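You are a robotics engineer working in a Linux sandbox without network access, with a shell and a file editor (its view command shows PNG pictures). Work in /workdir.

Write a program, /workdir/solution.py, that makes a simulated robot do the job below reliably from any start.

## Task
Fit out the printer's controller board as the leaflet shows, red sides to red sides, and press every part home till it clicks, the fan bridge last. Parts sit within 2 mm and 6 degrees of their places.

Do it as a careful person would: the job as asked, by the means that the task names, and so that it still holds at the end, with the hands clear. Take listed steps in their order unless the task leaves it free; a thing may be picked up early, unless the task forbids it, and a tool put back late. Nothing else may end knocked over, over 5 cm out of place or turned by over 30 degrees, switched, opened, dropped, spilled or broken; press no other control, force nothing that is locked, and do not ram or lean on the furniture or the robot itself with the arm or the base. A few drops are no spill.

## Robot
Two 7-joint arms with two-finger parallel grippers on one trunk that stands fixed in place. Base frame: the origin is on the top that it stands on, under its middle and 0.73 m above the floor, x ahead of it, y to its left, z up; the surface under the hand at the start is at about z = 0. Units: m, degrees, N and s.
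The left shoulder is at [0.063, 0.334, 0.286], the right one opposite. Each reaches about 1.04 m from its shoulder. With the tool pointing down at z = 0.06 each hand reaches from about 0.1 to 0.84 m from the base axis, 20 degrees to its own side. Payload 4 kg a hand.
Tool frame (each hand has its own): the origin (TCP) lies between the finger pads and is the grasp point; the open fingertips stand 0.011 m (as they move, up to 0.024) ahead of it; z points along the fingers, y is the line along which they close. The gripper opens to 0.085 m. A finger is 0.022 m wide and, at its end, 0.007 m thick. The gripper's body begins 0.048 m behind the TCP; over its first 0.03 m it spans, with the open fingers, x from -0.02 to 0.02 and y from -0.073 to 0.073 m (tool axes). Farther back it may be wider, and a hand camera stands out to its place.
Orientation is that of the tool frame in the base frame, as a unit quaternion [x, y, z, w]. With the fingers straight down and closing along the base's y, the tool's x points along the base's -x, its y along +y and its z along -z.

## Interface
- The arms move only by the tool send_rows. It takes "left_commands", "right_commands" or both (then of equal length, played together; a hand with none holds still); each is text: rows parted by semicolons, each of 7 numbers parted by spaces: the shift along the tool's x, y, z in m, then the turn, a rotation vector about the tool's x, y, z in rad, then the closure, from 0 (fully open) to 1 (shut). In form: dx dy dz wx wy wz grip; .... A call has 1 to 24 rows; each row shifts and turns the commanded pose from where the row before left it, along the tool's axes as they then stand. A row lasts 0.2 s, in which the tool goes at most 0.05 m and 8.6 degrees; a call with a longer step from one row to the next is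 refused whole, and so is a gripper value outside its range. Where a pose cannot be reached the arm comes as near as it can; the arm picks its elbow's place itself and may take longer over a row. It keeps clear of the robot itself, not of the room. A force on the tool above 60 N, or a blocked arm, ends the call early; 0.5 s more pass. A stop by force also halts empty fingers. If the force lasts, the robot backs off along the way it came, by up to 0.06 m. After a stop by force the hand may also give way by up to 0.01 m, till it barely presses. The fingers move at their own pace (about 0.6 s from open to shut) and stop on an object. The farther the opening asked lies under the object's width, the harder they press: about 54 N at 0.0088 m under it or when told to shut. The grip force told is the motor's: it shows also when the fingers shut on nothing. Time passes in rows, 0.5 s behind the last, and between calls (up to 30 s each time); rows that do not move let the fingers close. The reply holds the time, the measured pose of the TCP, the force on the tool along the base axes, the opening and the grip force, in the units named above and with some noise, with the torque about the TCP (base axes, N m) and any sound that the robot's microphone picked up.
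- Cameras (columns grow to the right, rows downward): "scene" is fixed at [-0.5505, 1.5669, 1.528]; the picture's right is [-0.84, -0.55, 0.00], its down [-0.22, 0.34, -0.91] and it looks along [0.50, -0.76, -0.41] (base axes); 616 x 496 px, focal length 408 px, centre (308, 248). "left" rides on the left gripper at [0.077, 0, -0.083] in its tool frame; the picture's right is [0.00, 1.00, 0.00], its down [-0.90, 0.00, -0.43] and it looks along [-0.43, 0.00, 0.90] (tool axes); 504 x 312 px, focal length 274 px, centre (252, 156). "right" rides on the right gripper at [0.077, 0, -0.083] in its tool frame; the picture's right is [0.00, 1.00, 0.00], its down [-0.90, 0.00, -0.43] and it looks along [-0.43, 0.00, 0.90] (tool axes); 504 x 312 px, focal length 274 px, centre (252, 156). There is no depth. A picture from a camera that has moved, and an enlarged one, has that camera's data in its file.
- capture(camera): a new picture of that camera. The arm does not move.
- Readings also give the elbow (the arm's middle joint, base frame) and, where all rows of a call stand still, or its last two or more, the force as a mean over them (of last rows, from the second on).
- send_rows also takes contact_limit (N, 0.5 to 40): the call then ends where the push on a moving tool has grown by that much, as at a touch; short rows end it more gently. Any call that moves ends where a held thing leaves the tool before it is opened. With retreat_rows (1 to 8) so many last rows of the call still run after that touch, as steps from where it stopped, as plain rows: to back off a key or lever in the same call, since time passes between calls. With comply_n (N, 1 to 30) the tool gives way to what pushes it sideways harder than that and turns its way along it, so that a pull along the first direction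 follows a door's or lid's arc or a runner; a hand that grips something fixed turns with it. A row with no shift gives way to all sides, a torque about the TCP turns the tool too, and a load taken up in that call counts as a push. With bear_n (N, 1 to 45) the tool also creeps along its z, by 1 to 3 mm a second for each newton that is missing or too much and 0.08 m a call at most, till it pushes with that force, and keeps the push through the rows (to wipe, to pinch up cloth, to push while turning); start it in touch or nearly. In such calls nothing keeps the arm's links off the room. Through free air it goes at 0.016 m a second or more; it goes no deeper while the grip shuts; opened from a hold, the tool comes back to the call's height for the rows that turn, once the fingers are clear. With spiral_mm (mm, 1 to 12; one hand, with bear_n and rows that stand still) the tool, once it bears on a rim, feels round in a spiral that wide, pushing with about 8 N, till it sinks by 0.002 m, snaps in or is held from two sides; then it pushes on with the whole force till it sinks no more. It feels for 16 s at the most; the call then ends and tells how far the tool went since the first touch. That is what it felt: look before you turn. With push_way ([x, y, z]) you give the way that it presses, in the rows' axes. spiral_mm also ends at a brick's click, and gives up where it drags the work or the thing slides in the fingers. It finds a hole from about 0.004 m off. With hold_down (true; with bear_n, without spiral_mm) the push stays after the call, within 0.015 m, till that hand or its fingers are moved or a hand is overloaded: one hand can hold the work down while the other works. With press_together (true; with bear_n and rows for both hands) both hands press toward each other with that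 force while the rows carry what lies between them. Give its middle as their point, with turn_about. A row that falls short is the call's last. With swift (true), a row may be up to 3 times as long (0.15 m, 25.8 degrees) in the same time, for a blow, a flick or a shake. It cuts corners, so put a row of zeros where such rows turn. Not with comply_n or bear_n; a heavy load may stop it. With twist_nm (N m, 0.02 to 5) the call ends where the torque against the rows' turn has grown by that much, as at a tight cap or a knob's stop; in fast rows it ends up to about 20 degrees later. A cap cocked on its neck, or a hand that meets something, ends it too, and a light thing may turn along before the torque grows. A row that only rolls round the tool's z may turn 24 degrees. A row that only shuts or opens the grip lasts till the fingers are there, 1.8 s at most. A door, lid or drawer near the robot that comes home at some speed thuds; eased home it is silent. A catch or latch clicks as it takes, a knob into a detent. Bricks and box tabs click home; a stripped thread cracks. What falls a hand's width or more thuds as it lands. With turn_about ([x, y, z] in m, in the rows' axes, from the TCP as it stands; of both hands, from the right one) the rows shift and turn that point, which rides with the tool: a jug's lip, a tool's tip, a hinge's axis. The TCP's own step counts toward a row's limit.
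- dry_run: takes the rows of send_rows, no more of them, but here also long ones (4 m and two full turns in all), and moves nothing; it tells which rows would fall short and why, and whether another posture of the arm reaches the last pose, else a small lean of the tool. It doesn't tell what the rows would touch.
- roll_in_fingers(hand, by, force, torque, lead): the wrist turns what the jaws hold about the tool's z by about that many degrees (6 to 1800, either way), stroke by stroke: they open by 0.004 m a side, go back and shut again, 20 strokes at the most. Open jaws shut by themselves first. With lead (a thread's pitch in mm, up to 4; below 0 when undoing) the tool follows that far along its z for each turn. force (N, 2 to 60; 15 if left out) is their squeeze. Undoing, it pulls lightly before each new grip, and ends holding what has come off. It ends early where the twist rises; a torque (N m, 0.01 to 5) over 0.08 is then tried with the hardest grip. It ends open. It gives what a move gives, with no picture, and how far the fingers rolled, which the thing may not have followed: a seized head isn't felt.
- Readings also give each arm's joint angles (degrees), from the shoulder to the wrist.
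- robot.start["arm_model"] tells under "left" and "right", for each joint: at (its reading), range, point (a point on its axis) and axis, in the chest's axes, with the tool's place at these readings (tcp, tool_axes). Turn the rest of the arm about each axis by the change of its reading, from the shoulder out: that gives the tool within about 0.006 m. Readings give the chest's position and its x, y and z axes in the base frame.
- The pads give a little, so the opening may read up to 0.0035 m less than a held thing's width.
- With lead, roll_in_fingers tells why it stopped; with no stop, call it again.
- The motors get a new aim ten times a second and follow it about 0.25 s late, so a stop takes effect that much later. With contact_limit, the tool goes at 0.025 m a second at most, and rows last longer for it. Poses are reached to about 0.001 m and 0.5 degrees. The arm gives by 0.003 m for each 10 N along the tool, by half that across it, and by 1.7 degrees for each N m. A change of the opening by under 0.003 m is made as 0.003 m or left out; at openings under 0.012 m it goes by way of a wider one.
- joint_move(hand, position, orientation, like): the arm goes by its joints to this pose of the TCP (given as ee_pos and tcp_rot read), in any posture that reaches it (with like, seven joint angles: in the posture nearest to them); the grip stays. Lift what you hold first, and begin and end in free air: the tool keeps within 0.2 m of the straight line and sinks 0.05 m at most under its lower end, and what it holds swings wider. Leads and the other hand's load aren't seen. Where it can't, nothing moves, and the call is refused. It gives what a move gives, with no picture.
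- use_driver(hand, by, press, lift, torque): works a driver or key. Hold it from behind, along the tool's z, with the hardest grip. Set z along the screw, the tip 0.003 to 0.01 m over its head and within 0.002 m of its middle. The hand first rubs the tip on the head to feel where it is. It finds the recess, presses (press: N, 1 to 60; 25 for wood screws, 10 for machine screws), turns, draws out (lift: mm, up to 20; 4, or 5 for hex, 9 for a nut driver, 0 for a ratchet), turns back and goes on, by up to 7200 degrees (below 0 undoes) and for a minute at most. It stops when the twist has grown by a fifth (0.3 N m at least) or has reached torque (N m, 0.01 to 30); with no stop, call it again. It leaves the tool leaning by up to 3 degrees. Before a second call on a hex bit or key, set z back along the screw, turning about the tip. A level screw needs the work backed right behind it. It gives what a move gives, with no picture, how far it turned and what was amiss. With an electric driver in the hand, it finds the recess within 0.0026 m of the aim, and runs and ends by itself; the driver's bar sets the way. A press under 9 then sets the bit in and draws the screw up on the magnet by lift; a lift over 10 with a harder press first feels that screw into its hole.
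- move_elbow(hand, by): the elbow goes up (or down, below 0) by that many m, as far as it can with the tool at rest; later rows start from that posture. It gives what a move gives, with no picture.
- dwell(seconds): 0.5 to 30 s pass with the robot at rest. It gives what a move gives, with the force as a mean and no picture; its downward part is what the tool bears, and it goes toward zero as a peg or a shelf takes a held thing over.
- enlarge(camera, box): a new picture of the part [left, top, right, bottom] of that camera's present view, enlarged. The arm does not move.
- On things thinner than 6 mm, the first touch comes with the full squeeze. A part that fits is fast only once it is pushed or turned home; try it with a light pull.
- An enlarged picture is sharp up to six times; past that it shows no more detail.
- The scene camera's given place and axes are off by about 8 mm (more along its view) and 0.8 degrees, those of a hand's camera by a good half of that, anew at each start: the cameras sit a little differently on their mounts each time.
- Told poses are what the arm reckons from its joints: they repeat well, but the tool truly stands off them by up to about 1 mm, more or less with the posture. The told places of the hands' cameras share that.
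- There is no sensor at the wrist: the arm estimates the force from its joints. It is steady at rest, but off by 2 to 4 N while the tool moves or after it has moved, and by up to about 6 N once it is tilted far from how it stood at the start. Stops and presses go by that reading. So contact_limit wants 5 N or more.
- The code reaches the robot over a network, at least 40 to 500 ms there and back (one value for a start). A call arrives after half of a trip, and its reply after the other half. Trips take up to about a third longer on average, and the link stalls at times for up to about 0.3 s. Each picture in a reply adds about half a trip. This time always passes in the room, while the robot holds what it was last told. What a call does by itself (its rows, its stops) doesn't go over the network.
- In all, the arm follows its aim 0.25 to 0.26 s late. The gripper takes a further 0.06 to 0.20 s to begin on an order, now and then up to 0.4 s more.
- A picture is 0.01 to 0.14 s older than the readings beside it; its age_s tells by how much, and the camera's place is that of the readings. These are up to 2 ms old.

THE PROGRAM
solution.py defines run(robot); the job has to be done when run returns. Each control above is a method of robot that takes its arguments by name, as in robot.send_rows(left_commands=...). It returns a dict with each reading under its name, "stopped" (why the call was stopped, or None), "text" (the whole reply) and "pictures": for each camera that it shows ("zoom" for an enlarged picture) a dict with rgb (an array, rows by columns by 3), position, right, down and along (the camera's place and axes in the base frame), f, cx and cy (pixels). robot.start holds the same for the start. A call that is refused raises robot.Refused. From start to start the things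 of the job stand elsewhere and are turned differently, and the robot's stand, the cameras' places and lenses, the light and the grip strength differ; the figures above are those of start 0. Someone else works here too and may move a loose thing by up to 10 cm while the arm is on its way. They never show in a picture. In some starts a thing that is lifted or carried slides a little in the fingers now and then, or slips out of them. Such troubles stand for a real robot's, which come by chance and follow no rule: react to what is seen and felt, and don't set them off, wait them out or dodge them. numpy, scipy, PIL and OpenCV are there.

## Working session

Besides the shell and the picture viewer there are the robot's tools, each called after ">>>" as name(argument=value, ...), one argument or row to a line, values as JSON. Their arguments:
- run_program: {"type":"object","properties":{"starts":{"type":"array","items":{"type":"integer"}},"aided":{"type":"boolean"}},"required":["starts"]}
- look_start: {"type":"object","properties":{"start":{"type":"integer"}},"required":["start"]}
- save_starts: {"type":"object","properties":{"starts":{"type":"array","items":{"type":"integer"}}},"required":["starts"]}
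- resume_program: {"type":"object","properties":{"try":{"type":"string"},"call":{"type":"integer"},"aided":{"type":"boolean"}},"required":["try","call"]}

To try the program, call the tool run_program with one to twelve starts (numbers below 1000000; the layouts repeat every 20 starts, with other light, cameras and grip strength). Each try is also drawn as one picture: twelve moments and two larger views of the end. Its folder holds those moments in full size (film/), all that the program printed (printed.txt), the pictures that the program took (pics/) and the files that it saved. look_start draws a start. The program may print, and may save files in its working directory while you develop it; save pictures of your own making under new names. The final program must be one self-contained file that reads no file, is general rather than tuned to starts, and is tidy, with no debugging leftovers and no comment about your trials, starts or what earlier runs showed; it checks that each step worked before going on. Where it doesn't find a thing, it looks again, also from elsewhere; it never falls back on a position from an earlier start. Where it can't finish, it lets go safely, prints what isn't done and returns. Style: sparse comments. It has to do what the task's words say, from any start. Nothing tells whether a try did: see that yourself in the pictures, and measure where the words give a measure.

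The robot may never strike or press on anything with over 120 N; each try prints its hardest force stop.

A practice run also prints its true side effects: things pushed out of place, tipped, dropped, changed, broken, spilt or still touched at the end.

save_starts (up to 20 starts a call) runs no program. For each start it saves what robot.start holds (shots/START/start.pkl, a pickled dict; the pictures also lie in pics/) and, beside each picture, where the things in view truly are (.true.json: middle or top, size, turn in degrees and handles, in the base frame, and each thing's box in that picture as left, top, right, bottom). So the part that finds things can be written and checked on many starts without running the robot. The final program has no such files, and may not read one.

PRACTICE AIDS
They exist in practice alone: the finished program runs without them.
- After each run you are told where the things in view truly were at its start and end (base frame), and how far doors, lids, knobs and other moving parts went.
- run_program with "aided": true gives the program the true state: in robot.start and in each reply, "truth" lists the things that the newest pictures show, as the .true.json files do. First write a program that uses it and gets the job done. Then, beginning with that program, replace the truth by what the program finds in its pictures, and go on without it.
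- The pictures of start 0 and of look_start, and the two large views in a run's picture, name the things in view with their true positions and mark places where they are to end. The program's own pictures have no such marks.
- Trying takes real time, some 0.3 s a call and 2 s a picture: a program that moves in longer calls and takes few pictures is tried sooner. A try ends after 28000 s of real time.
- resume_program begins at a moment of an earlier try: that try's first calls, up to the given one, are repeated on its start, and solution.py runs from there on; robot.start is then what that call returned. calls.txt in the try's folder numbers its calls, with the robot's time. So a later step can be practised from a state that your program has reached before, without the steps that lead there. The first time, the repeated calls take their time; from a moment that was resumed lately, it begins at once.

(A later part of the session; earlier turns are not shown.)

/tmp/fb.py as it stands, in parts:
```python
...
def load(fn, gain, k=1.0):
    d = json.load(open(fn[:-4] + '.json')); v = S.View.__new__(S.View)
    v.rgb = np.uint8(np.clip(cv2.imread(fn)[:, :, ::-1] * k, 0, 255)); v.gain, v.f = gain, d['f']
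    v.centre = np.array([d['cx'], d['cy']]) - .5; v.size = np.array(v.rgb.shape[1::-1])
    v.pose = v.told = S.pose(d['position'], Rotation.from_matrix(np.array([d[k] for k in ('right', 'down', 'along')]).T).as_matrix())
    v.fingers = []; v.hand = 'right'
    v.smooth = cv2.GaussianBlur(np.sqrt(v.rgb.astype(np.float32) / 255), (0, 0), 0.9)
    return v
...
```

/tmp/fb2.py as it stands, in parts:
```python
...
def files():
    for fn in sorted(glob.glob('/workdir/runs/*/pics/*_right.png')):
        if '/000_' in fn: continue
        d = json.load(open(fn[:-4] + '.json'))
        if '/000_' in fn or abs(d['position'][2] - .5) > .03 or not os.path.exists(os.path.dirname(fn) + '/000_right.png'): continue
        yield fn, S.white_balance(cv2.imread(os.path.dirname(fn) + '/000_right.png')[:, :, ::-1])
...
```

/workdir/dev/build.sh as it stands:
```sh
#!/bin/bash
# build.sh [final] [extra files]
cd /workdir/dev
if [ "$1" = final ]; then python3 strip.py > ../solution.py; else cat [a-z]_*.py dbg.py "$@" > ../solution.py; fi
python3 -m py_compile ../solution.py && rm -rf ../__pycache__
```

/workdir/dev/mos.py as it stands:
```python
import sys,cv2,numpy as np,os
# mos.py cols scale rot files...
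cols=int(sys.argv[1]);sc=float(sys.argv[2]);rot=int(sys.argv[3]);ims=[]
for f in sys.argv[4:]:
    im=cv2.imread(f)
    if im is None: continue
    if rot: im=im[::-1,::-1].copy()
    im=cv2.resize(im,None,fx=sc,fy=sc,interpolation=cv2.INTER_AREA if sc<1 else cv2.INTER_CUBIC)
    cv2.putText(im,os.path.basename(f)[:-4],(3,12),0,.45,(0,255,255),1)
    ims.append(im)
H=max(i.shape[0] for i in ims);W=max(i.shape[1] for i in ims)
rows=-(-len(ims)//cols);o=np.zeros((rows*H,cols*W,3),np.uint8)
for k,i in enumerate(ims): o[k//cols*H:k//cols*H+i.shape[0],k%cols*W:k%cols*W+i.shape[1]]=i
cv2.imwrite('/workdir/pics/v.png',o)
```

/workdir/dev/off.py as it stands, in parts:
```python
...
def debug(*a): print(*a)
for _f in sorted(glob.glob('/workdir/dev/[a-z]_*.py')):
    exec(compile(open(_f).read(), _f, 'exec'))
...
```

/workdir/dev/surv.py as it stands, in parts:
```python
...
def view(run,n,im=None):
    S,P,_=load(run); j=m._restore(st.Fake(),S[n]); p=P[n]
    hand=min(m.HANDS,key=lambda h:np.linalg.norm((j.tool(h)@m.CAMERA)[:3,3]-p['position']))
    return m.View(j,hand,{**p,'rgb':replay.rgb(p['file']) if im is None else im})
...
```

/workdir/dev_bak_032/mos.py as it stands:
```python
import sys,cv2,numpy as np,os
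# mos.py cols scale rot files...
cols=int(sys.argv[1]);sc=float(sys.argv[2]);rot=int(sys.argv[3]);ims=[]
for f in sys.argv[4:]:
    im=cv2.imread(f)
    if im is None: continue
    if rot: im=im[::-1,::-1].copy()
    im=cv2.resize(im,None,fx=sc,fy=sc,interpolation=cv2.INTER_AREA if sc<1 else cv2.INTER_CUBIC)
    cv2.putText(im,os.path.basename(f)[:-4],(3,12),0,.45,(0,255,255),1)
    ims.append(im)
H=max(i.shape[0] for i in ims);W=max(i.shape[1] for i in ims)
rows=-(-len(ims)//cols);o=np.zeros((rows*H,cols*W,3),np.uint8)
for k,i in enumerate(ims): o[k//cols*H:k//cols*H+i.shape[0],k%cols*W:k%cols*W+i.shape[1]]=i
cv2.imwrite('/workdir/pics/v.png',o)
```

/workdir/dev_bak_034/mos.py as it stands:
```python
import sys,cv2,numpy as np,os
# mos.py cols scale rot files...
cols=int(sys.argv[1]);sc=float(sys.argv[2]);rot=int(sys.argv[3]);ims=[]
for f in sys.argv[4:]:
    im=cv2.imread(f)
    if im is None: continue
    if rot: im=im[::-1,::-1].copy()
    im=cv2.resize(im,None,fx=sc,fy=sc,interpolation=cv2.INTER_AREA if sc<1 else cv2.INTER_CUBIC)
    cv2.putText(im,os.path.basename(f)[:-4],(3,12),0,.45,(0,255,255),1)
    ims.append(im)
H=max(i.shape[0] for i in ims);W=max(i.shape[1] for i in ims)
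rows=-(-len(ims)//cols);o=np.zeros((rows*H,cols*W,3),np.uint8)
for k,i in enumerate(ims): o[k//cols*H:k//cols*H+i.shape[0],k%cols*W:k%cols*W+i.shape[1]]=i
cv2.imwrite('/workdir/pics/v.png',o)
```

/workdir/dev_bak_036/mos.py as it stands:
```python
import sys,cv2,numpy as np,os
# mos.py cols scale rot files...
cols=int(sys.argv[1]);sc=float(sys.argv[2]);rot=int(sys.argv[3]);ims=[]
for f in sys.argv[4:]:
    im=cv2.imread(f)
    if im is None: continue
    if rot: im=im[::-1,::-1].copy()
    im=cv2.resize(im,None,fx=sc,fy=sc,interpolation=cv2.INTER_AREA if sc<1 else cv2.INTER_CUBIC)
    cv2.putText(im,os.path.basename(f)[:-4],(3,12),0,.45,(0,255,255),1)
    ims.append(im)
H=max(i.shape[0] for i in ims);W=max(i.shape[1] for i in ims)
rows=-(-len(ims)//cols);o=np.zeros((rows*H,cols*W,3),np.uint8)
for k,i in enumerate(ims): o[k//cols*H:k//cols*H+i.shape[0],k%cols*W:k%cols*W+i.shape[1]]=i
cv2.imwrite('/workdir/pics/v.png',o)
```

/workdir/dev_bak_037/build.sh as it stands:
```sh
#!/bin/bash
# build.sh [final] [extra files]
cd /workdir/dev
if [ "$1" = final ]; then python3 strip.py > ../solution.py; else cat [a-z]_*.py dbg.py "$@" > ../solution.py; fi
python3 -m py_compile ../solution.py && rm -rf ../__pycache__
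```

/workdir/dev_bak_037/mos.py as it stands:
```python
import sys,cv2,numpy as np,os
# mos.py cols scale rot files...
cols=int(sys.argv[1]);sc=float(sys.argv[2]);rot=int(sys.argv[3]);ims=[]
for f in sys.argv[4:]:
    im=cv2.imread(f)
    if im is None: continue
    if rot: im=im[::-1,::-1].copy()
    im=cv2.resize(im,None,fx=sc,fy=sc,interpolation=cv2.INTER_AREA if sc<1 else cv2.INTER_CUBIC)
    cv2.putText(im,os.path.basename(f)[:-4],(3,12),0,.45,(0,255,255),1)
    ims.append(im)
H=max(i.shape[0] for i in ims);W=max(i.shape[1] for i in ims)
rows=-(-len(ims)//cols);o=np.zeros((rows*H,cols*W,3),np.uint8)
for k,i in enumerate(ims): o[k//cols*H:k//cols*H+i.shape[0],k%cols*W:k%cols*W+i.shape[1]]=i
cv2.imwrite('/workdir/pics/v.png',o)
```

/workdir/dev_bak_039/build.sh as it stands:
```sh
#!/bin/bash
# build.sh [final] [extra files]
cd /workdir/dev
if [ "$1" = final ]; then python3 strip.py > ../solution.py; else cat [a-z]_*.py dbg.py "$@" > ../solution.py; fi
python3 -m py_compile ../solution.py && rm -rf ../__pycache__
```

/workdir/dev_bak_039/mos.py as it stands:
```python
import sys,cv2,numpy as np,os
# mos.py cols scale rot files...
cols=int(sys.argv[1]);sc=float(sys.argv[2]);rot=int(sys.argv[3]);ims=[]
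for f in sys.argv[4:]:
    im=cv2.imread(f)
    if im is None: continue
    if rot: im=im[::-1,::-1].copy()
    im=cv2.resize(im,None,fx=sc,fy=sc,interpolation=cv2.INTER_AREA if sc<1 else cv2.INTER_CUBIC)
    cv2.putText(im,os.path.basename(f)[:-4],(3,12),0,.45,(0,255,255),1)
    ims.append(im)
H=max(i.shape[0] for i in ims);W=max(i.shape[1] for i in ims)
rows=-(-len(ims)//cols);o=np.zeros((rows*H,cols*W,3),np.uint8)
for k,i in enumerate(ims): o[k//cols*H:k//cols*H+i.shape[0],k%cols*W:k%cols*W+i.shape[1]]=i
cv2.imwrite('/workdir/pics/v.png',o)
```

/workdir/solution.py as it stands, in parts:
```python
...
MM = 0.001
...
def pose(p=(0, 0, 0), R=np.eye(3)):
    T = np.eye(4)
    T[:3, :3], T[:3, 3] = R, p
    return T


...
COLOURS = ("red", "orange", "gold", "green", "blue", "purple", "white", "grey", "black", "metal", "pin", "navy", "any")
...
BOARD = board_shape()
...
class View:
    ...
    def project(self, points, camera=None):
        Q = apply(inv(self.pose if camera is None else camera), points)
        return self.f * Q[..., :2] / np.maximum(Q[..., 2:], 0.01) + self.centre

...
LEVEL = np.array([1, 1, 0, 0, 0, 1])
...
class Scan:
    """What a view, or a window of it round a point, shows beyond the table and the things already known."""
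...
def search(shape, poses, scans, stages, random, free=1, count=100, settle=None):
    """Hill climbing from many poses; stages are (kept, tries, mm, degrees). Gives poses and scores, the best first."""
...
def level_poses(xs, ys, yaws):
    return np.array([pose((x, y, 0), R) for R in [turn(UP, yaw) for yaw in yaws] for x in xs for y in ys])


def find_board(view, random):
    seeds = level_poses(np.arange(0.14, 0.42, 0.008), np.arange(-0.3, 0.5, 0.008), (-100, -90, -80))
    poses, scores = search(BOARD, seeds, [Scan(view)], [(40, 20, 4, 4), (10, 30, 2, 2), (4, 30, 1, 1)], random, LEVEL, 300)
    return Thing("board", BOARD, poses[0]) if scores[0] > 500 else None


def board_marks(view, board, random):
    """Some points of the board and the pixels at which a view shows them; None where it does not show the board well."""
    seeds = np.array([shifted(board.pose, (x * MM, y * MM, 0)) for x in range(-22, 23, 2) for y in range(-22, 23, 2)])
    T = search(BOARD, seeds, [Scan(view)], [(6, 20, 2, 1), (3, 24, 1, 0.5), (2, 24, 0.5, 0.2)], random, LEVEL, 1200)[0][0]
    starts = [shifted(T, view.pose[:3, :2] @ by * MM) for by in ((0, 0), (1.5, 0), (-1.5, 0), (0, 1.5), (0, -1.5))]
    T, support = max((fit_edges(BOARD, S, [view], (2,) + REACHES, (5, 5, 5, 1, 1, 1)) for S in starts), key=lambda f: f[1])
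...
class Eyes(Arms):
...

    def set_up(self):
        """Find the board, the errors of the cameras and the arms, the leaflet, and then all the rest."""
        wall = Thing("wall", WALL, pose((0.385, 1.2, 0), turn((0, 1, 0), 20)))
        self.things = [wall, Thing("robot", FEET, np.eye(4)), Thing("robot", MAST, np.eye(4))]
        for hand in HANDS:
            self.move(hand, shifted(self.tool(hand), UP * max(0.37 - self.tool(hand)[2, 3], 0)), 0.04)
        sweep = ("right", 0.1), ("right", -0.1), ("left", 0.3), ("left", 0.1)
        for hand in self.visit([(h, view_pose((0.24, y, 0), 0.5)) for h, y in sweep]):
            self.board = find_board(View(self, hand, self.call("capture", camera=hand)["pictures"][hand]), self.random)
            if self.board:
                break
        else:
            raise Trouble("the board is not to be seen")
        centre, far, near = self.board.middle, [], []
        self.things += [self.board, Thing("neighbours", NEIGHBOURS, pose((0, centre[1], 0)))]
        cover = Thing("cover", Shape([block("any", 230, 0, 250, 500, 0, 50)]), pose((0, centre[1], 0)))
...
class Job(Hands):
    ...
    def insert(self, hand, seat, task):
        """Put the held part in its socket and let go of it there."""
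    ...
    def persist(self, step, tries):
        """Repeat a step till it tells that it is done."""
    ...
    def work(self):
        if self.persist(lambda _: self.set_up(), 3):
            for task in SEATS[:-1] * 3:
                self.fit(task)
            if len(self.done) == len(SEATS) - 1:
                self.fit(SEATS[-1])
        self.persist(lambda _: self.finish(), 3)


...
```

```bash
cd /workdir && grep -n '"stopped"' solution.py; sed -n '/    def press_home/,/    def tidy_hands/p' solution.py | head -10; sed -n 1770,1925p solution.py
```

```text
957:            if self.call("send_rows", **{hand + "_commands": text}, **options)["stopped"]:
959:        return self.reply["stopped"]
1094:        if self.reply["stopped"]:
def beyond(values, limit):
    return values - np.clip(values, -limit, limit)


class Job(Hands):

    def __init__(self, robot):
        super().__init__(robot)
        self.done, self.stale = [], False

    def seat_poses(self, task):
        T = self.board.pose @ pose(np.array(task.place) * MM)
        return [T] if task.name in KEYED else [T, T @ HALF_TURN]

    def seats_for(self, part):
        return self.seat_poses(next(task for task in SEATS if task.name == part.name and task not in self.done))

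    def watch(self, hand):
        """Turn the other hand's camera on a held part from where it adds the most to the holder's view; gives the hands that see it."""
        (part, grasp), watcher, tool = self.held[hand], OTHER[hand], self.tool(hand)
        foot, screens = part.pose[:3, 3], [(finger_shape(grasp.width), tool), *nearby(self.standing(), part.middle, 0.1)]

        def worth(azimuth, lean):
            eye = apply(view_pose(foot, 0.25, azimuth, lean), CAMERA[:3, 3])
            return in_sight(part, eye, screens) * (1 - (unit(eye - foot) @ unit(apply(tool, CAMERA[:3, 3]) - foot)) ** 2)

        self.spread(watcher)
        distances = np.array([0.19, 0.25, 0.32, 0.42]) + 0.5 * part.shape.radius
        for azimuth, lean in sorted(itertools.product(range(0, 360, 30), (72, 60, 48, 36)), key=lambda a: -worth(*a)):
            if self.face(watcher, foot - 0.008 * UP, [azimuth], lean, distances, self.board) is not None:
                return [hand, watcher]
        return [hand]

    def board_views(self, hands, part):
        return [self.register(self.picture(h, part.middle - 0.007 * UP, 0.03 + 1.7 * part.shape.radius)) for h in hands]

    def align(self, hand, hover):
        """Bring the held part to a pose over its socket, by sight; gives the hands that see it."""
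        (part, grasp), cameras = self.held[hand], None
        for height in (0.012, 0, 0, 0):
            goal = shifted(hover, height * UP) @ grasp.local
            if angle(goal, self.tool(hand)) > 3:
                self.park(OTHER[hand])
                cameras = None
            self.move(hand, goal, 0.005, exact=not height, contact_limit=9 if height else 6)
            cameras = cameras or self.watch(hand)
            before = part.pose
            self.measure(hand, self.board_views(cameras, part), wander=0.2)
            if not height and gap(part.pose, before) < 0.8 * MM and angle(part.pose, before) < 1.5:
                break
        self.move(hand, shifted(hover, -1.5 * MM * UP) @ grasp.local, exact=True)
        return cameras

    def press(self, hand, goal):
        """Push down toward a tool pose, giving way to the sides, till it clicks or will go no farther; then ease off."""
        zero, clicks, aim, extra, borne = self.force(hand), self.clicks, self.tool(hand)[:3, 3], 1, 0
        inward = forward(hand, self.joints(hand))[0][0, 0] - aim
        for _ in range(40):
            force, ahead = self.force(hand) - zero, goal[:3, 3] - self.tool(hand)[:3, 3]
            if force[2] > MOST_PUSH or ahead[2] > 4 * MM or extra == 0:
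                break
            extra -= self.clicks > clicks
            aside = GIVE * beyond(force, 2.5) + 0.6 * beyond(ahead, 0.6 * MM) + CREEP * inward * (force[2] - borne)
            step = np.r_[0.6 * ahead[:2], -1.3 * MM] if force[2] < 4 else np.r_[aside[:2], -1.8 * MM]
            aim, borne = aim + step, max(force[2], 2)
            if self.shift(hand, step):
                return self.clicks > clicks
        self.shift(hand, self.tool(hand)[:3, 3] - aim)
        return self.clicks > clicks

    def insert(self, hand, seat, task):
        """Put the held part in its socket and let go of it there."""
        part, grasp = self.held[hand]
        start, postures = self.reaches(hand, part, seat, grasp, True, margin=0.4)
        if not postures:
            raise Trouble(f"the {part.name} cannot be put in as it is held")
        self.travel(hand, start, postures)
        depth = (task.rim - task.place[2]) * MM
        for proud in (4 * MM, depth - 2 * MM, depth - 1.5 * MM):
            cameras = self.align(hand, shifted(seat, UP * (depth + 3 * MM)))
            clicked = self.press(hand, seat @ grasp.local)
            if clicked:
                break
            self.measure(hand, self.board_views(cameras, part), wander=0.2)
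            if gap(part.pose, seat) < proud and angle(part.pose, seat) < 5:
                break
            self.move(hand, shifted(self.tool(hand), 0.012 * UP), 0.004)
        else:
            raise Trouble(f"the {part.name} does not go in")
        self.record(task, part, clicked)
        self.let_go(hand)
        self.confirm(hand, cameras, part, seat, task)

    def record(self, task, part, home):
        part.loose = not home
        self.done = [t for t in self.done if t != task] + [task] * bool(home)

    def sits(self, cameras, part, seat):
        """Whether a part is seen at its seat."""
        part.pose, others = seat, nearby(self.standing(part), apply(seat, part.shape.middle), 0.1)
        views = self.board_views(cameras, part)
        fits = [fit_edges(part.shape, shifted(seat, UP * z * MM), views, REACHES[2:], (1, 1, 2, 2, 2, 2), others, 0.2) for z in (0, 2, 4)]
        T, support = max(fits, key=lambda f: f[1] - 15 * gap(f[0], seat))
        return support > 0.45 and gap(T, seat) < 1.5 * MM and angle(T, seat) < 5

    def confirm(self, hand, cameras, part, seat, task):
        """Look at a part in its socket; press it with the fingertips if it has not clicked or stands proud."""
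        seen = self.sits(cameras, part, seat)
        self.park(OTHER[hand])
        self.line(hand, backed(self.tool(hand), 0.04))
        if seen and task in self.done:
            return
        stance = self.fingertip_stance(part, apply(seat, [UP * part.shape.hi[:, 2].max()]))
        if not stance:
            raise Trouble(f"the {part.name} cannot be pressed")
        hand, T, postures = stance
        self.fingertips_over(hand, shifted(T, 0.005 * UP), postures)
        clicked = self.press(hand, T)
        self.move(hand, backed(T, 0.06))
        self.record(task, part, clicked or task in self.done)
        self.inspect(part)
        off = min(gap(part.pose, S) / (2 * MM) + angle(part.pose, S) / 12 for S in self.seat_poses(task))
        self.record(task, part, off < (2.6 if task in self.done else 0.8))

    def neighbours(self, shape, T, reach):
        """The loose things within reach of a shape at a pose, the nearest first."""
        gaps = {t: t.shape.distance(apply(inv(t.pose) @ T, shape.corners)).min() for t in self.things if t.loose}
        return sorted((t for t in gaps if gaps[t] < reach), key=gaps.get)

    def cost_without(self, other, part):
        self.things.remove(other)
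        cost = self.plan(part, part.pose).cost
        self.things.append(other)
        return cost

    def set_aside(self, part):
        """Move a part to open table; where it is hard to grip, move what hems it in, or drag it."""
        plan = self.plan(part, part.pose)
        for other in self.neighbours(part.shape, part.pose, 0.06) if plan.cost > 10 else ():
            if other is not part and self.cost_without(other, part) + self.plan(other, other.pose).cost < plan.cost:
                self.inspect(other)
                part, plan = other, self.plan(other, other.pose)
                break
        way = plan.cost > 24 and (plan.cost == np.inf or self.random.random() < 0.5) and self.drag_way(part)
        if way:
            return self.drag(part, *way)
        if plan.cost == np.inf:
            raise Trouble(f"the {part.name} cannot be got at")
        self.pick(part, plan.hand, plan.grasp)
        self.put_down(plan.hand, self.seats_for(part))

    def tidy_hands(self):
        """Bring both hands up and have them empty."""
        for hand in HANDS:
            if self.held[hand] and not self.holds(hand, self.held[hand][1].width):
                self.things.remove(self.held[hand][0])
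```

```bash
cd /workdir && python3 - <<'EOF'
import glob
def sub(old, new):
    hits = [f for f in glob.glob('dev/[a-z]_*.py') if old in open(f).read()]
    assert len(hits) == 1, (old, hits)
    s = open(hits[0]).read(); assert s.count(old) == 1
    open(hits[0], 'w').write(s.replace(old, new))
sub('''def find_board(view, random):
    seeds = level_poses(np.arange(0.14, 0.42, 0.008), np.arange(-0.3, 0.5, 0.008), (-100, -90, -80))
    poses, scores = search(BOARD, seeds, [Scan(view)], [(40, 20, 4, 4), (10, 30, 2, 2), (4, 30, 1, 1)], random, LEVEL, 300)
''', '''def find_board(view, random):
    """Glare may turn the board as white as a holder, so only places with an orange rim round them are tried."""
    scan, seeds = Scan(view), level_poses(np.arange(0.14, 0.42, 0.008), np.arange(-0.3, 0.5, 0.008), (-100, -90, -80))
    rim = np.array([(x, y, 14) for x in np.linspace(-81.5, 81.5, 5) for y in np.linspace(-54.5, 54.5, 5) if abs(x) > 80 or abs(y) > 54])
    cells = scan.cells(view.project(rim * MM @ seeds[:, :3, :3].transpose(0, 2, 1) + seeds[:, None, :3, 3]))
    orange = cv2.dilate(np.float32(scan.member[COLOURS.index("orange")] > 0.7), np.ones((9, 9)))
    seeds = seeds[cv2.remap(orange, np.float32(cells), None, cv2.INTER_NEAREST).mean(1) > 0.6]
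    if not len(seeds):
        return None
    poses, scores = search(BOARD, seeds, [scan], [(40, 20, 4, 4), (10, 30, 2, 2), (4, 30, 1, 1)], random, LEVEL, 300)
''')
sub('    def set_up(self):', '    def set_up(self, attempt):')
sub('for h, y in sweep]):', 'for h, y in sweep[-attempt:] + sweep[:-attempt]]):')
sub('self.persist(lambda _: self.set_up(), 3)', 'self.persist(self.set_up, 4)')
EOF
python3 -c "
s=(0,1,2,3)
for a in range(4): print(s[-a:]+s[:-a])"
grep -rn "set_up" dev/*.py dev/build.sh | grep -v final_; dev/build.sh final; python3 /tmp/unused.py; diff dev/final_048.py.txt solution.py; awk '{ if (length($0) > 140) print NR, length($0) }' solution.py
cat > /tmp/fb4.py <<'EOF'
import sys; sys.path.insert(0, '/tmp')
from fb2 import *
YB = np.array([-.025, .075, .175, .225, .275]); worst = n = 0
for i, (fn, gain) in enumerate(files()):
    b = S.find_board(load(fn, gain), np.random.default_rng(i)); n += 1
    e = np.hypot(b.pose[0, 3] - .26, np.abs(YB - b.pose[1, 3]).min()); worst = max(worst, e)
    if 'start200' in fn: print(fn, b.pose[:2, 3])
print(n, worst)
EOF
PYTHONDONTWRITEBYTECODE=1 python3 /tmp/fb4.py
```

```text
(0, 1, 2, 3)
(3, 0, 1, 2)
(2, 3, 0, 1)
(1, 2, 3, 0)
dev/j_look.py:109:    def set_up(self, attempt):
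dev/l_job.py:234:        if self.persist(self.set_up, 4):
def run
Counter({120: 59, 130: 54, 140: 1}) False
766,767c766,774
<     seeds = level_poses(np.arange(0.14, 0.42, 0.008), np.arange(-0.3, 0.5, 0.008), (-100, -90, -80))
<     poses, scores = search(BOARD, seeds, [Scan(view)], [(40, 20, 4, 4), (10, 30, 2, 2), (4, 30, 1, 1)], random, LEVEL, 300)
---
>     """Glare may turn the board as white as a holder, so only places with an orange rim round them are tried."""
>     scan, seeds = Scan(view), level_poses(np.arange(0.14, 0.42, 0.008), np.arange(-0.3, 0.5, 0.008), (-100, -90, -80))
>     rim = np.array([(x, y, 14) for x in np.linspace(-81.5, 81.5, 5) for y in np.linspace(-54.5, 54.5, 5) if abs(x) > 80 or abs(y) > 54])
>     cells = scan.cells(view.project(rim * MM @ seeds[:, :3, :3].transpose(0, 2, 1) + seeds[:, None, :3, 3]))
>     orange = cv2.dilate(np.float32(scan.member[COLOURS.index("orange")] > 0.7), np.ones((9, 9)))
>     seeds = seeds[cv2.remap(orange, np.float32(cells), None, cv2.INTER_NEAREST).mean(1) > 0.6]
>     if not len(seeds):
>         return None
>     poses, scores = search(BOARD, seeds, [scan], [(40, 20, 4, 4), (10, 30, 2, 2), (4, 30, 1, 1)], random, LEVEL, 300)
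1387c1394
<     def set_up(self):
---
>     def set_up(self, attempt):
1394c1401
<         for hand in self.visit([(h, view_pose((0.24, y, 0), 0.5)) for h, y in sweep]):
---
>         for hand in self.visit([(h, view_pose((0.24, y, 0), 0.5)) for h, y in sweep[-attempt:] + sweep[:-attempt]]):
1982c1989
<         if self.persist(lambda _: self.set_up(), 3):
---
>         if self.persist(self.set_up, 4):
/workdir/runs/048_start200/pics/007_right.png [0.25788485 0.17622524]
/workdir/runs/048_start200/pics/126_right.png [0.25770229 0.17604646]
/workdir/runs/048_start200/pics/240_right.png [0.25757302 0.17474061]
62 0.011764990989608355
```

>>> run_program(
  starts=[203,206,207,209,212,215],
)

```text
start 203: the program ran to its end; ended at 2637 s after 1431 calls; force stops 0; side effects: none; picture: runs/049_start203/film.png
truly, at the start (base frame, m): blue motor driver middle [0.375, -0.146, 0.007], turned -77.0 degrees; memory stick middle [0.34, 0.165, 0.028], turned -90.0 degrees; fan bridge middle [0.363, 0.023, 0.022], turned -82.0 degrees; controller leaflet middle [0.529, -0.025, 0.133], turned -90.0 degrees; fuse holder middle [0.285, -0.215, 0.008], turned -90.0 degrees; driver holder middle [0.285, 0.165, 0.008], turned -90.0 degrees; gearbox leaflet middle [0.731, -0.005, 0.133], turned 90.0 degrees; extruder leaflet middle [0.528, -0.605, 0.133], turned -90.0 degrees
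truly, at the end (base frame, m): blue motor driver middle [0.286, -0.039, 0.025], turned -90.0 degrees; blue motor driver middle [0.286, 0.017, 0.025], turned -90.0 degrees; blue motor driver middle [0.286, -0.011, 0.025], turned -90.0 degrees; gold motor driver middle [0.286, -0.067, 0.025], turned -90.0 degrees; red fuse middle [0.246, 0.033, 0.024], turned -90.0 degrees; blue fuse middle [0.224, 0.033, 0.024], turned -90.0 degrees; grey relay middle [0.232, -0.005, 0.029], turned -90.0 degrees; green terminal plug middle [0.226, -0.043, 0.025], turned -90.0 degrees; memory stick middle [0.232, -0.081, 0.032], turned -90.0 degrees; fan bridge middle [0.286, -0.025, 0.033], turned 90.0 degrees; feed knob middle [0.28, -0.605, 0.087], turned -90.0 degrees; black thumb nut middle [0.28, -0.566, 0.083], turned -90.0 degrees; extruder cover middle [0.28, -0.605, 0.072], turned -90.0 degrees; extruder leaflet middle [0.528, -0.605, 0.133], turned -90.0 degrees; red scrap tray middle [0.3, -0.795, 0.012], turned -90.0 degrees; new drive gear middle [0.25, -0.455, 0.01], turned -90.0 degrees
Setback: the right arm was stopped: stopped (right hand): the held thing left the tool; the commanded pose is now the measured one.
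Setback: no blue driver is to be seen.
All parts are fitted.

start 206: the program ran to its end; ended at 2643 s after 1164 calls; force stops 0; side effects: none; picture: runs/049_start206/film.png
truly, at the start (base frame, m): grey relay middle [0.285, -0.218, 0.008], turned -106.0 degrees; fan bridge middle [0.337, 0.117, 0.022], turned 103.0 degrees; controller leaflet middle [0.501, 0.045, 0.133], turned -87.0 degrees; gearbox leaflet middle [0.731, 0.095, 0.133], turned 90.0 degrees; driver holder middle [0.285, 0.265, 0.008], turned -90.0 degrees; fuse holder middle [0.285, -0.115, 0.008], turned -90.0 degrees
truly, at the end (base frame, m): blue motor driver middle [0.286, 0.117, 0.025], turned -90.0 degrees; blue motor driver middle [0.286, 0.089, 0.025], turned -90.0 degrees; blue motor driver middle [0.286, 0.061, 0.025], turned -90.0 degrees; gold motor driver middle [0.286, 0.033, 0.025], turned -90.0 degrees; red fuse middle [0.246, 0.133, 0.024], turned 90.0 degrees; blue fuse middle [0.224, 0.133, 0.024], turned -90.0 degrees; grey relay middle [0.232, 0.095, 0.029], turned -89.0 degrees; green terminal plug middle [0.226, 0.057, 0.025], turned -90.0 degrees; memory stick middle [0.232, 0.019, 0.032], turned -89.0 degrees; fan bridge middle [0.286, 0.075, 0.033], turned 90.0 degrees; feed knob middle [0.28, -0.505, 0.087], turned -90.0 degrees; extruder cover middle [0.28, -0.505, 0.072], turned -90.0 degrees; black thumb nut middle [0.28, -0.466, 0.083], turned -90.0 degrees; red scrap tray middle [0.3, -0.695, 0.012], turned -90.0 degrees; extruder leaflet middle [0.529, -0.505, 0.133], turned -90.0 degrees
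All parts are fitted.

start 207: the program ran to its end; ended at 1926 s after 1000 calls; force stops 0; side effects: none; picture: runs/049_start207/film.png
truly, at the start (base frame, m): blue motor driver middle [0.198, 0.312, 0.007], turned 179.0 degrees; blue motor driver middle [0.281, 0.102, 0.007], turned 42.0 degrees; blue motor driver middle [0.164, 0.236, 0.007], turned 8.0 degrees; gold motor driver middle [0.372, 0.271, 0.007], turned 109.0 degrees; red fuse middle [0.285, -0.299, 0.002], turned 25.0 degrees; blue fuse middle [0.395, -0.203, 0.002], turned -19.0 degrees; grey relay middle [0.382, -0.13, 0.008], turned -100.0 degrees; green terminal plug middle [0.098, -0.168, 0.007], turned -101.0 degrees; memory stick middle [0.34, 0.165, 0.028], turned -90.0 degrees; fan bridge middle [0.369, 0.001, 0.022], turned -102.0 degrees; controller leaflet middle [0.529, -0.025, 0.133], turned -90.0 degrees; driver holder middle [0.285, 0.165, 0.008], turned -90.0 degrees; fuse holder middle [0.285, -0.215, 0.008], turned -90.0 degrees; gearbox leaflet middle [0.731, -0.005, 0.133], turned 90.0 degrees
truly, at the end (base frame, m): red fuse middle [0.246, 0.033, 0.024], turned -90.0 degrees; blue fuse middle [0.224, 0.033, 0.024], turned 90.0 degrees; grey relay middle [0.232, -0.005, 0.029], turned -90.0 degrees; green terminal plug middle [0.226, -0.043, 0.025], turned -90.0 degrees; memory stick middle [0.232, -0.081, 0.032], turned -89.0 degrees; fan bridge middle [0.286, -0.025, 0.033], turned -90.0 degrees; feed knob middle [0.28, -0.605, 0.087], turned -90.0 degrees; black thumb nut middle [0.28, -0.566, 0.083], turned -90.0 degrees; extruder cover middle [0.28, -0.605, 0.072], turned -90.0 degrees; extruder leaflet middle [0.528, -0.605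, 0.133], turned -90.0 degrees; red scrap tray middle [0.3, -0.795, 0.012], turned -90.0 degrees; new drive gear middle [0.25, -0.455, 0.01], turned -90.0 degrees
All parts are fitted.

start 209: the program ran to its end; ended at 2782 s after 1520 calls; force stops 0; side effects: none; picture: runs/049_start209/film.png
truly, at the start (base frame, m): blue motor driver middle [0.313, 0.373, 0.007], turned 85.0 degrees; blue motor driver middle [0.43, 0.482, 0.007], turned -35.0 degrees; blue motor driver middle [0.286, 0.396, 0.012], turned 129.0 degrees; blue fuse middle [0.33, 0.128, 0.002], turned 48.0 degrees; grey relay middle [0.186, 0.245, 0.008], turned -135.0 degrees; green terminal plug middle [0.387, 0.16, 0.007], turned -163.0 degrees; memory stick middle [0.314, 0.434, 0.028], turned -95.0 degrees; fan bridge middle [0.379, 0.293, 0.022], turned -91.0 degrees; controller leaflet middle [0.519, 0.174, 0.133], turned -91.0 degrees; fuse holder middle [0.285, 0.035, 0.008], turned -90.0 degrees; driver holder middle [0.259, 0.438, 0.008], turned -95.0 degrees; extruder cover middle [0.28, -0.355, 0.072], turned -90.0 degrees
truly, at the end (base frame, m): blue motor driver middle [0.286, 0.211, 0.025], turned -90.0 degrees; blue motor driver middle [0.286, 0.267, 0.025], turned -90.0 degrees; blue motor driver middle [0.286, 0.239, 0.025], turned -90.0 degrees; gold motor driver middle [0.286, 0.183, 0.025], turned -90.0 degrees; red fuse middle [0.246, 0.283, 0.024], turned -90.0 degrees; blue fuse middle [0.224, 0.283, 0.024], turned 90.0 degrees; grey relay middle [0.232, 0.245, 0.029], turned -91.0 degrees; green terminal plug middle [0.226, 0.207, 0.025], turned 90.0 degrees; memory stick middle [0.232, 0.169, 0.032], turned -90.0 degrees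; fan bridge middle [0.286, 0.225, 0.033], turned -90.0 degrees; red scrap tray middle [0.3, -0.545, 0.012], turned -90.0 degrees; extruder cover middle [0.28, -0.355, 0.072], turned -90.0 degrees; driver holder middle [0.259, 0.438, 0.008], turned -95.0 degrees; extruder leaflet middle [0.529, -0.355, 0.133], turned -90.0 degrees
Setback: the right arm was stopped: stopped (right hand): the held thing left the tool; the commanded pose is now the measured one.
Setback: the blue fuse is not where it was.
All parts are fitted.

start 212: the program ran to its end; ended at 1909 s after 1010 calls; force stops 0; side effects: none; picture: runs/049_start212/film.png
truly, at the start (base frame, m): blue motor driver middle [0.347, 0.343, 0.007], turned 161.0 degrees; blue motor driver middle [0.184, 0.188, 0.007], turned 170.0 degrees; gold motor driver middle [0.327, 0.045, 0.012], turned -141.0 degrees; grey relay middle [0.387, -0.044, 0.008], turned 161.0 degrees; green terminal plug middle [0.318, 0.196, 0.007], turned 94.0 degrees; fan bridge middle [0.38, 0.075, 0.022], turned -90.0 degrees; controller leaflet middle [0.521, 0.059, 0.133], turned -92.0 degrees; driver holder middle [0.255, 0.28, 0.008], turned -89.0 degrees; gearbox leaflet middle [0.731, 0.095, 0.133], turned 90.0 degrees; fuse holder middle [0.285, -0.115, 0.008], turned -90.0 degrees
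truly, at the end (base frame, m): blue motor driver middle [0.286, 0.089, 0.025], turned -90.0 degrees; blue motor driver middle [0.286, 0.061, 0.025], turned -90.0 degrees; blue motor driver middle [0.286, 0.117, 0.025], turned -90.0 degrees; gold motor driver middle [0.286, 0.033, 0.025], turned -90.0 degrees; red fuse middle [0.246, 0.133, 0.024], turned 90.0 degrees; blue fuse middle [0.224, 0.133, 0.024], turned -90.0 degrees; grey relay middle [0.232, 0.095, 0.029], turned -90.0 degrees; green terminal plug middle [0.226, 0.057, 0.025], turned 90.0 degrees; memory stick middle [0.232, 0.019, 0.032], turned -91.0 degrees; fan bridge middle [0.286, 0.075, 0.033], turned -90.0 degrees; feed knob middle [0.28, -0.505, 0.087], turned -90.0 degrees; extruder cover middle [0.28, -0.505, 0.072], turned -90.0 degrees; black thumb nut middle [0.28, -0.466, 0.083], turned -90.0 degrees; red scrap tray middle [0.3, -0.695, 0.012], turned -90.0 degrees; extruder leaflet middle [0.529, -0.505, 0.133], turned -90.0 degrees
All parts are fitted.

start 215: the program ran to its end; ended at 2591 s after 1325 calls; force stops 0; side effects: none; picture: runs/049_start215/film.png
truly, at the start (base frame, m): blue motor driver middle [0.324, 0.392, 0.007], turned -106.0 degrees; blue motor driver middle [0.402, 0.321, 0.007], turned 14.0 degrees; gold motor driver middle [0.38, 0.083, 0.007], turned 29.0 degrees; fan bridge middle [0.38, 0.175, 0.022], turned -90.0 degrees; controller leaflet middle [0.515, 0.214, 0.133], turned -89.0 degrees; fuse holder middle [0.285, -0.015, 0.008], turned -90.0 degrees; driver holder middle [0.213, 0.386, 0.008], turned -106.0 degrees
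truly, at the end (base frame, m): blue motor driver middle [0.286, 0.217, 0.025], turned -90.0 degrees; blue motor driver middle [0.286, 0.161, 0.025], turned -90.0 degrees; red fuse middle [0.246, 0.233, 0.024], turned 90.0 degrees; blue fuse middle [0.224, 0.233, 0.024], turned -90.0 degrees; grey relay middle [0.232, 0.196, 0.029], turned -90.0 degrees; green terminal plug middle [0.226, 0.157, 0.025], turned -90.0 degrees; memory stick middle [0.232, 0.119, 0.032], turned 90.0 degrees; fan bridge middle [0.286, 0.175, 0.033], turned -90.0 degrees; red scrap tray middle [0.3, -0.595, 0.012], turned -90.0 degrees; feed knob middle [0.28, -0.405, 0.087], turned -90.0 degrees; extruder cover middle [0.28, -0.405, 0.072], turned -90.0 degrees; black thumb nut middle [0.28, -0.366, 0.083], turned -90.0 degrees; extruder leaflet middle [0.529, -0.405, 0.133], turned -90.0 degrees; driver holder middle [0.211, 0.387, 0.008], turned -106.0 degrees
Setback: the right arm was stopped: stopped (right hand): the held thing left the tool; the commanded pose is now the measured one.
All parts are fitted.
```

```bash
cd /workdir && cat > /tmp/after.py <<'EOF'
import sys, glob, os
d = sys.argv[1]
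n = sorted(int(os.path.basename(f).split('_')[0]) for f in glob.glob(d + '/pics/*_zoom.png'))
g = []
for k in n:
    if g and k == g[-1][-1] + 1: g[-1].append(k)
    else: g.append([k])
out = [b for a, b, c in zip(g, g[1:], g[2:] + [[]]) if len(a) == 2 and len(b) == 2 and len(c) != 2 and b[0] - a[1] > 12]
print(' '.join(f'{d}/pics/{k:03d}_zoom.png' for b in out for k in b))
EOF
python3 dev/mos.py 5 0.75 0 $(python3 /tmp/after.py runs/049_start207) && cp pics/v.png pics/v207.png; python3 dev/mos.py 5 0.75 0 $(python3 /tmp/after.py runs/049_start215) && cp pics/v.png pics/v215.png
```

```text
(no output)
```

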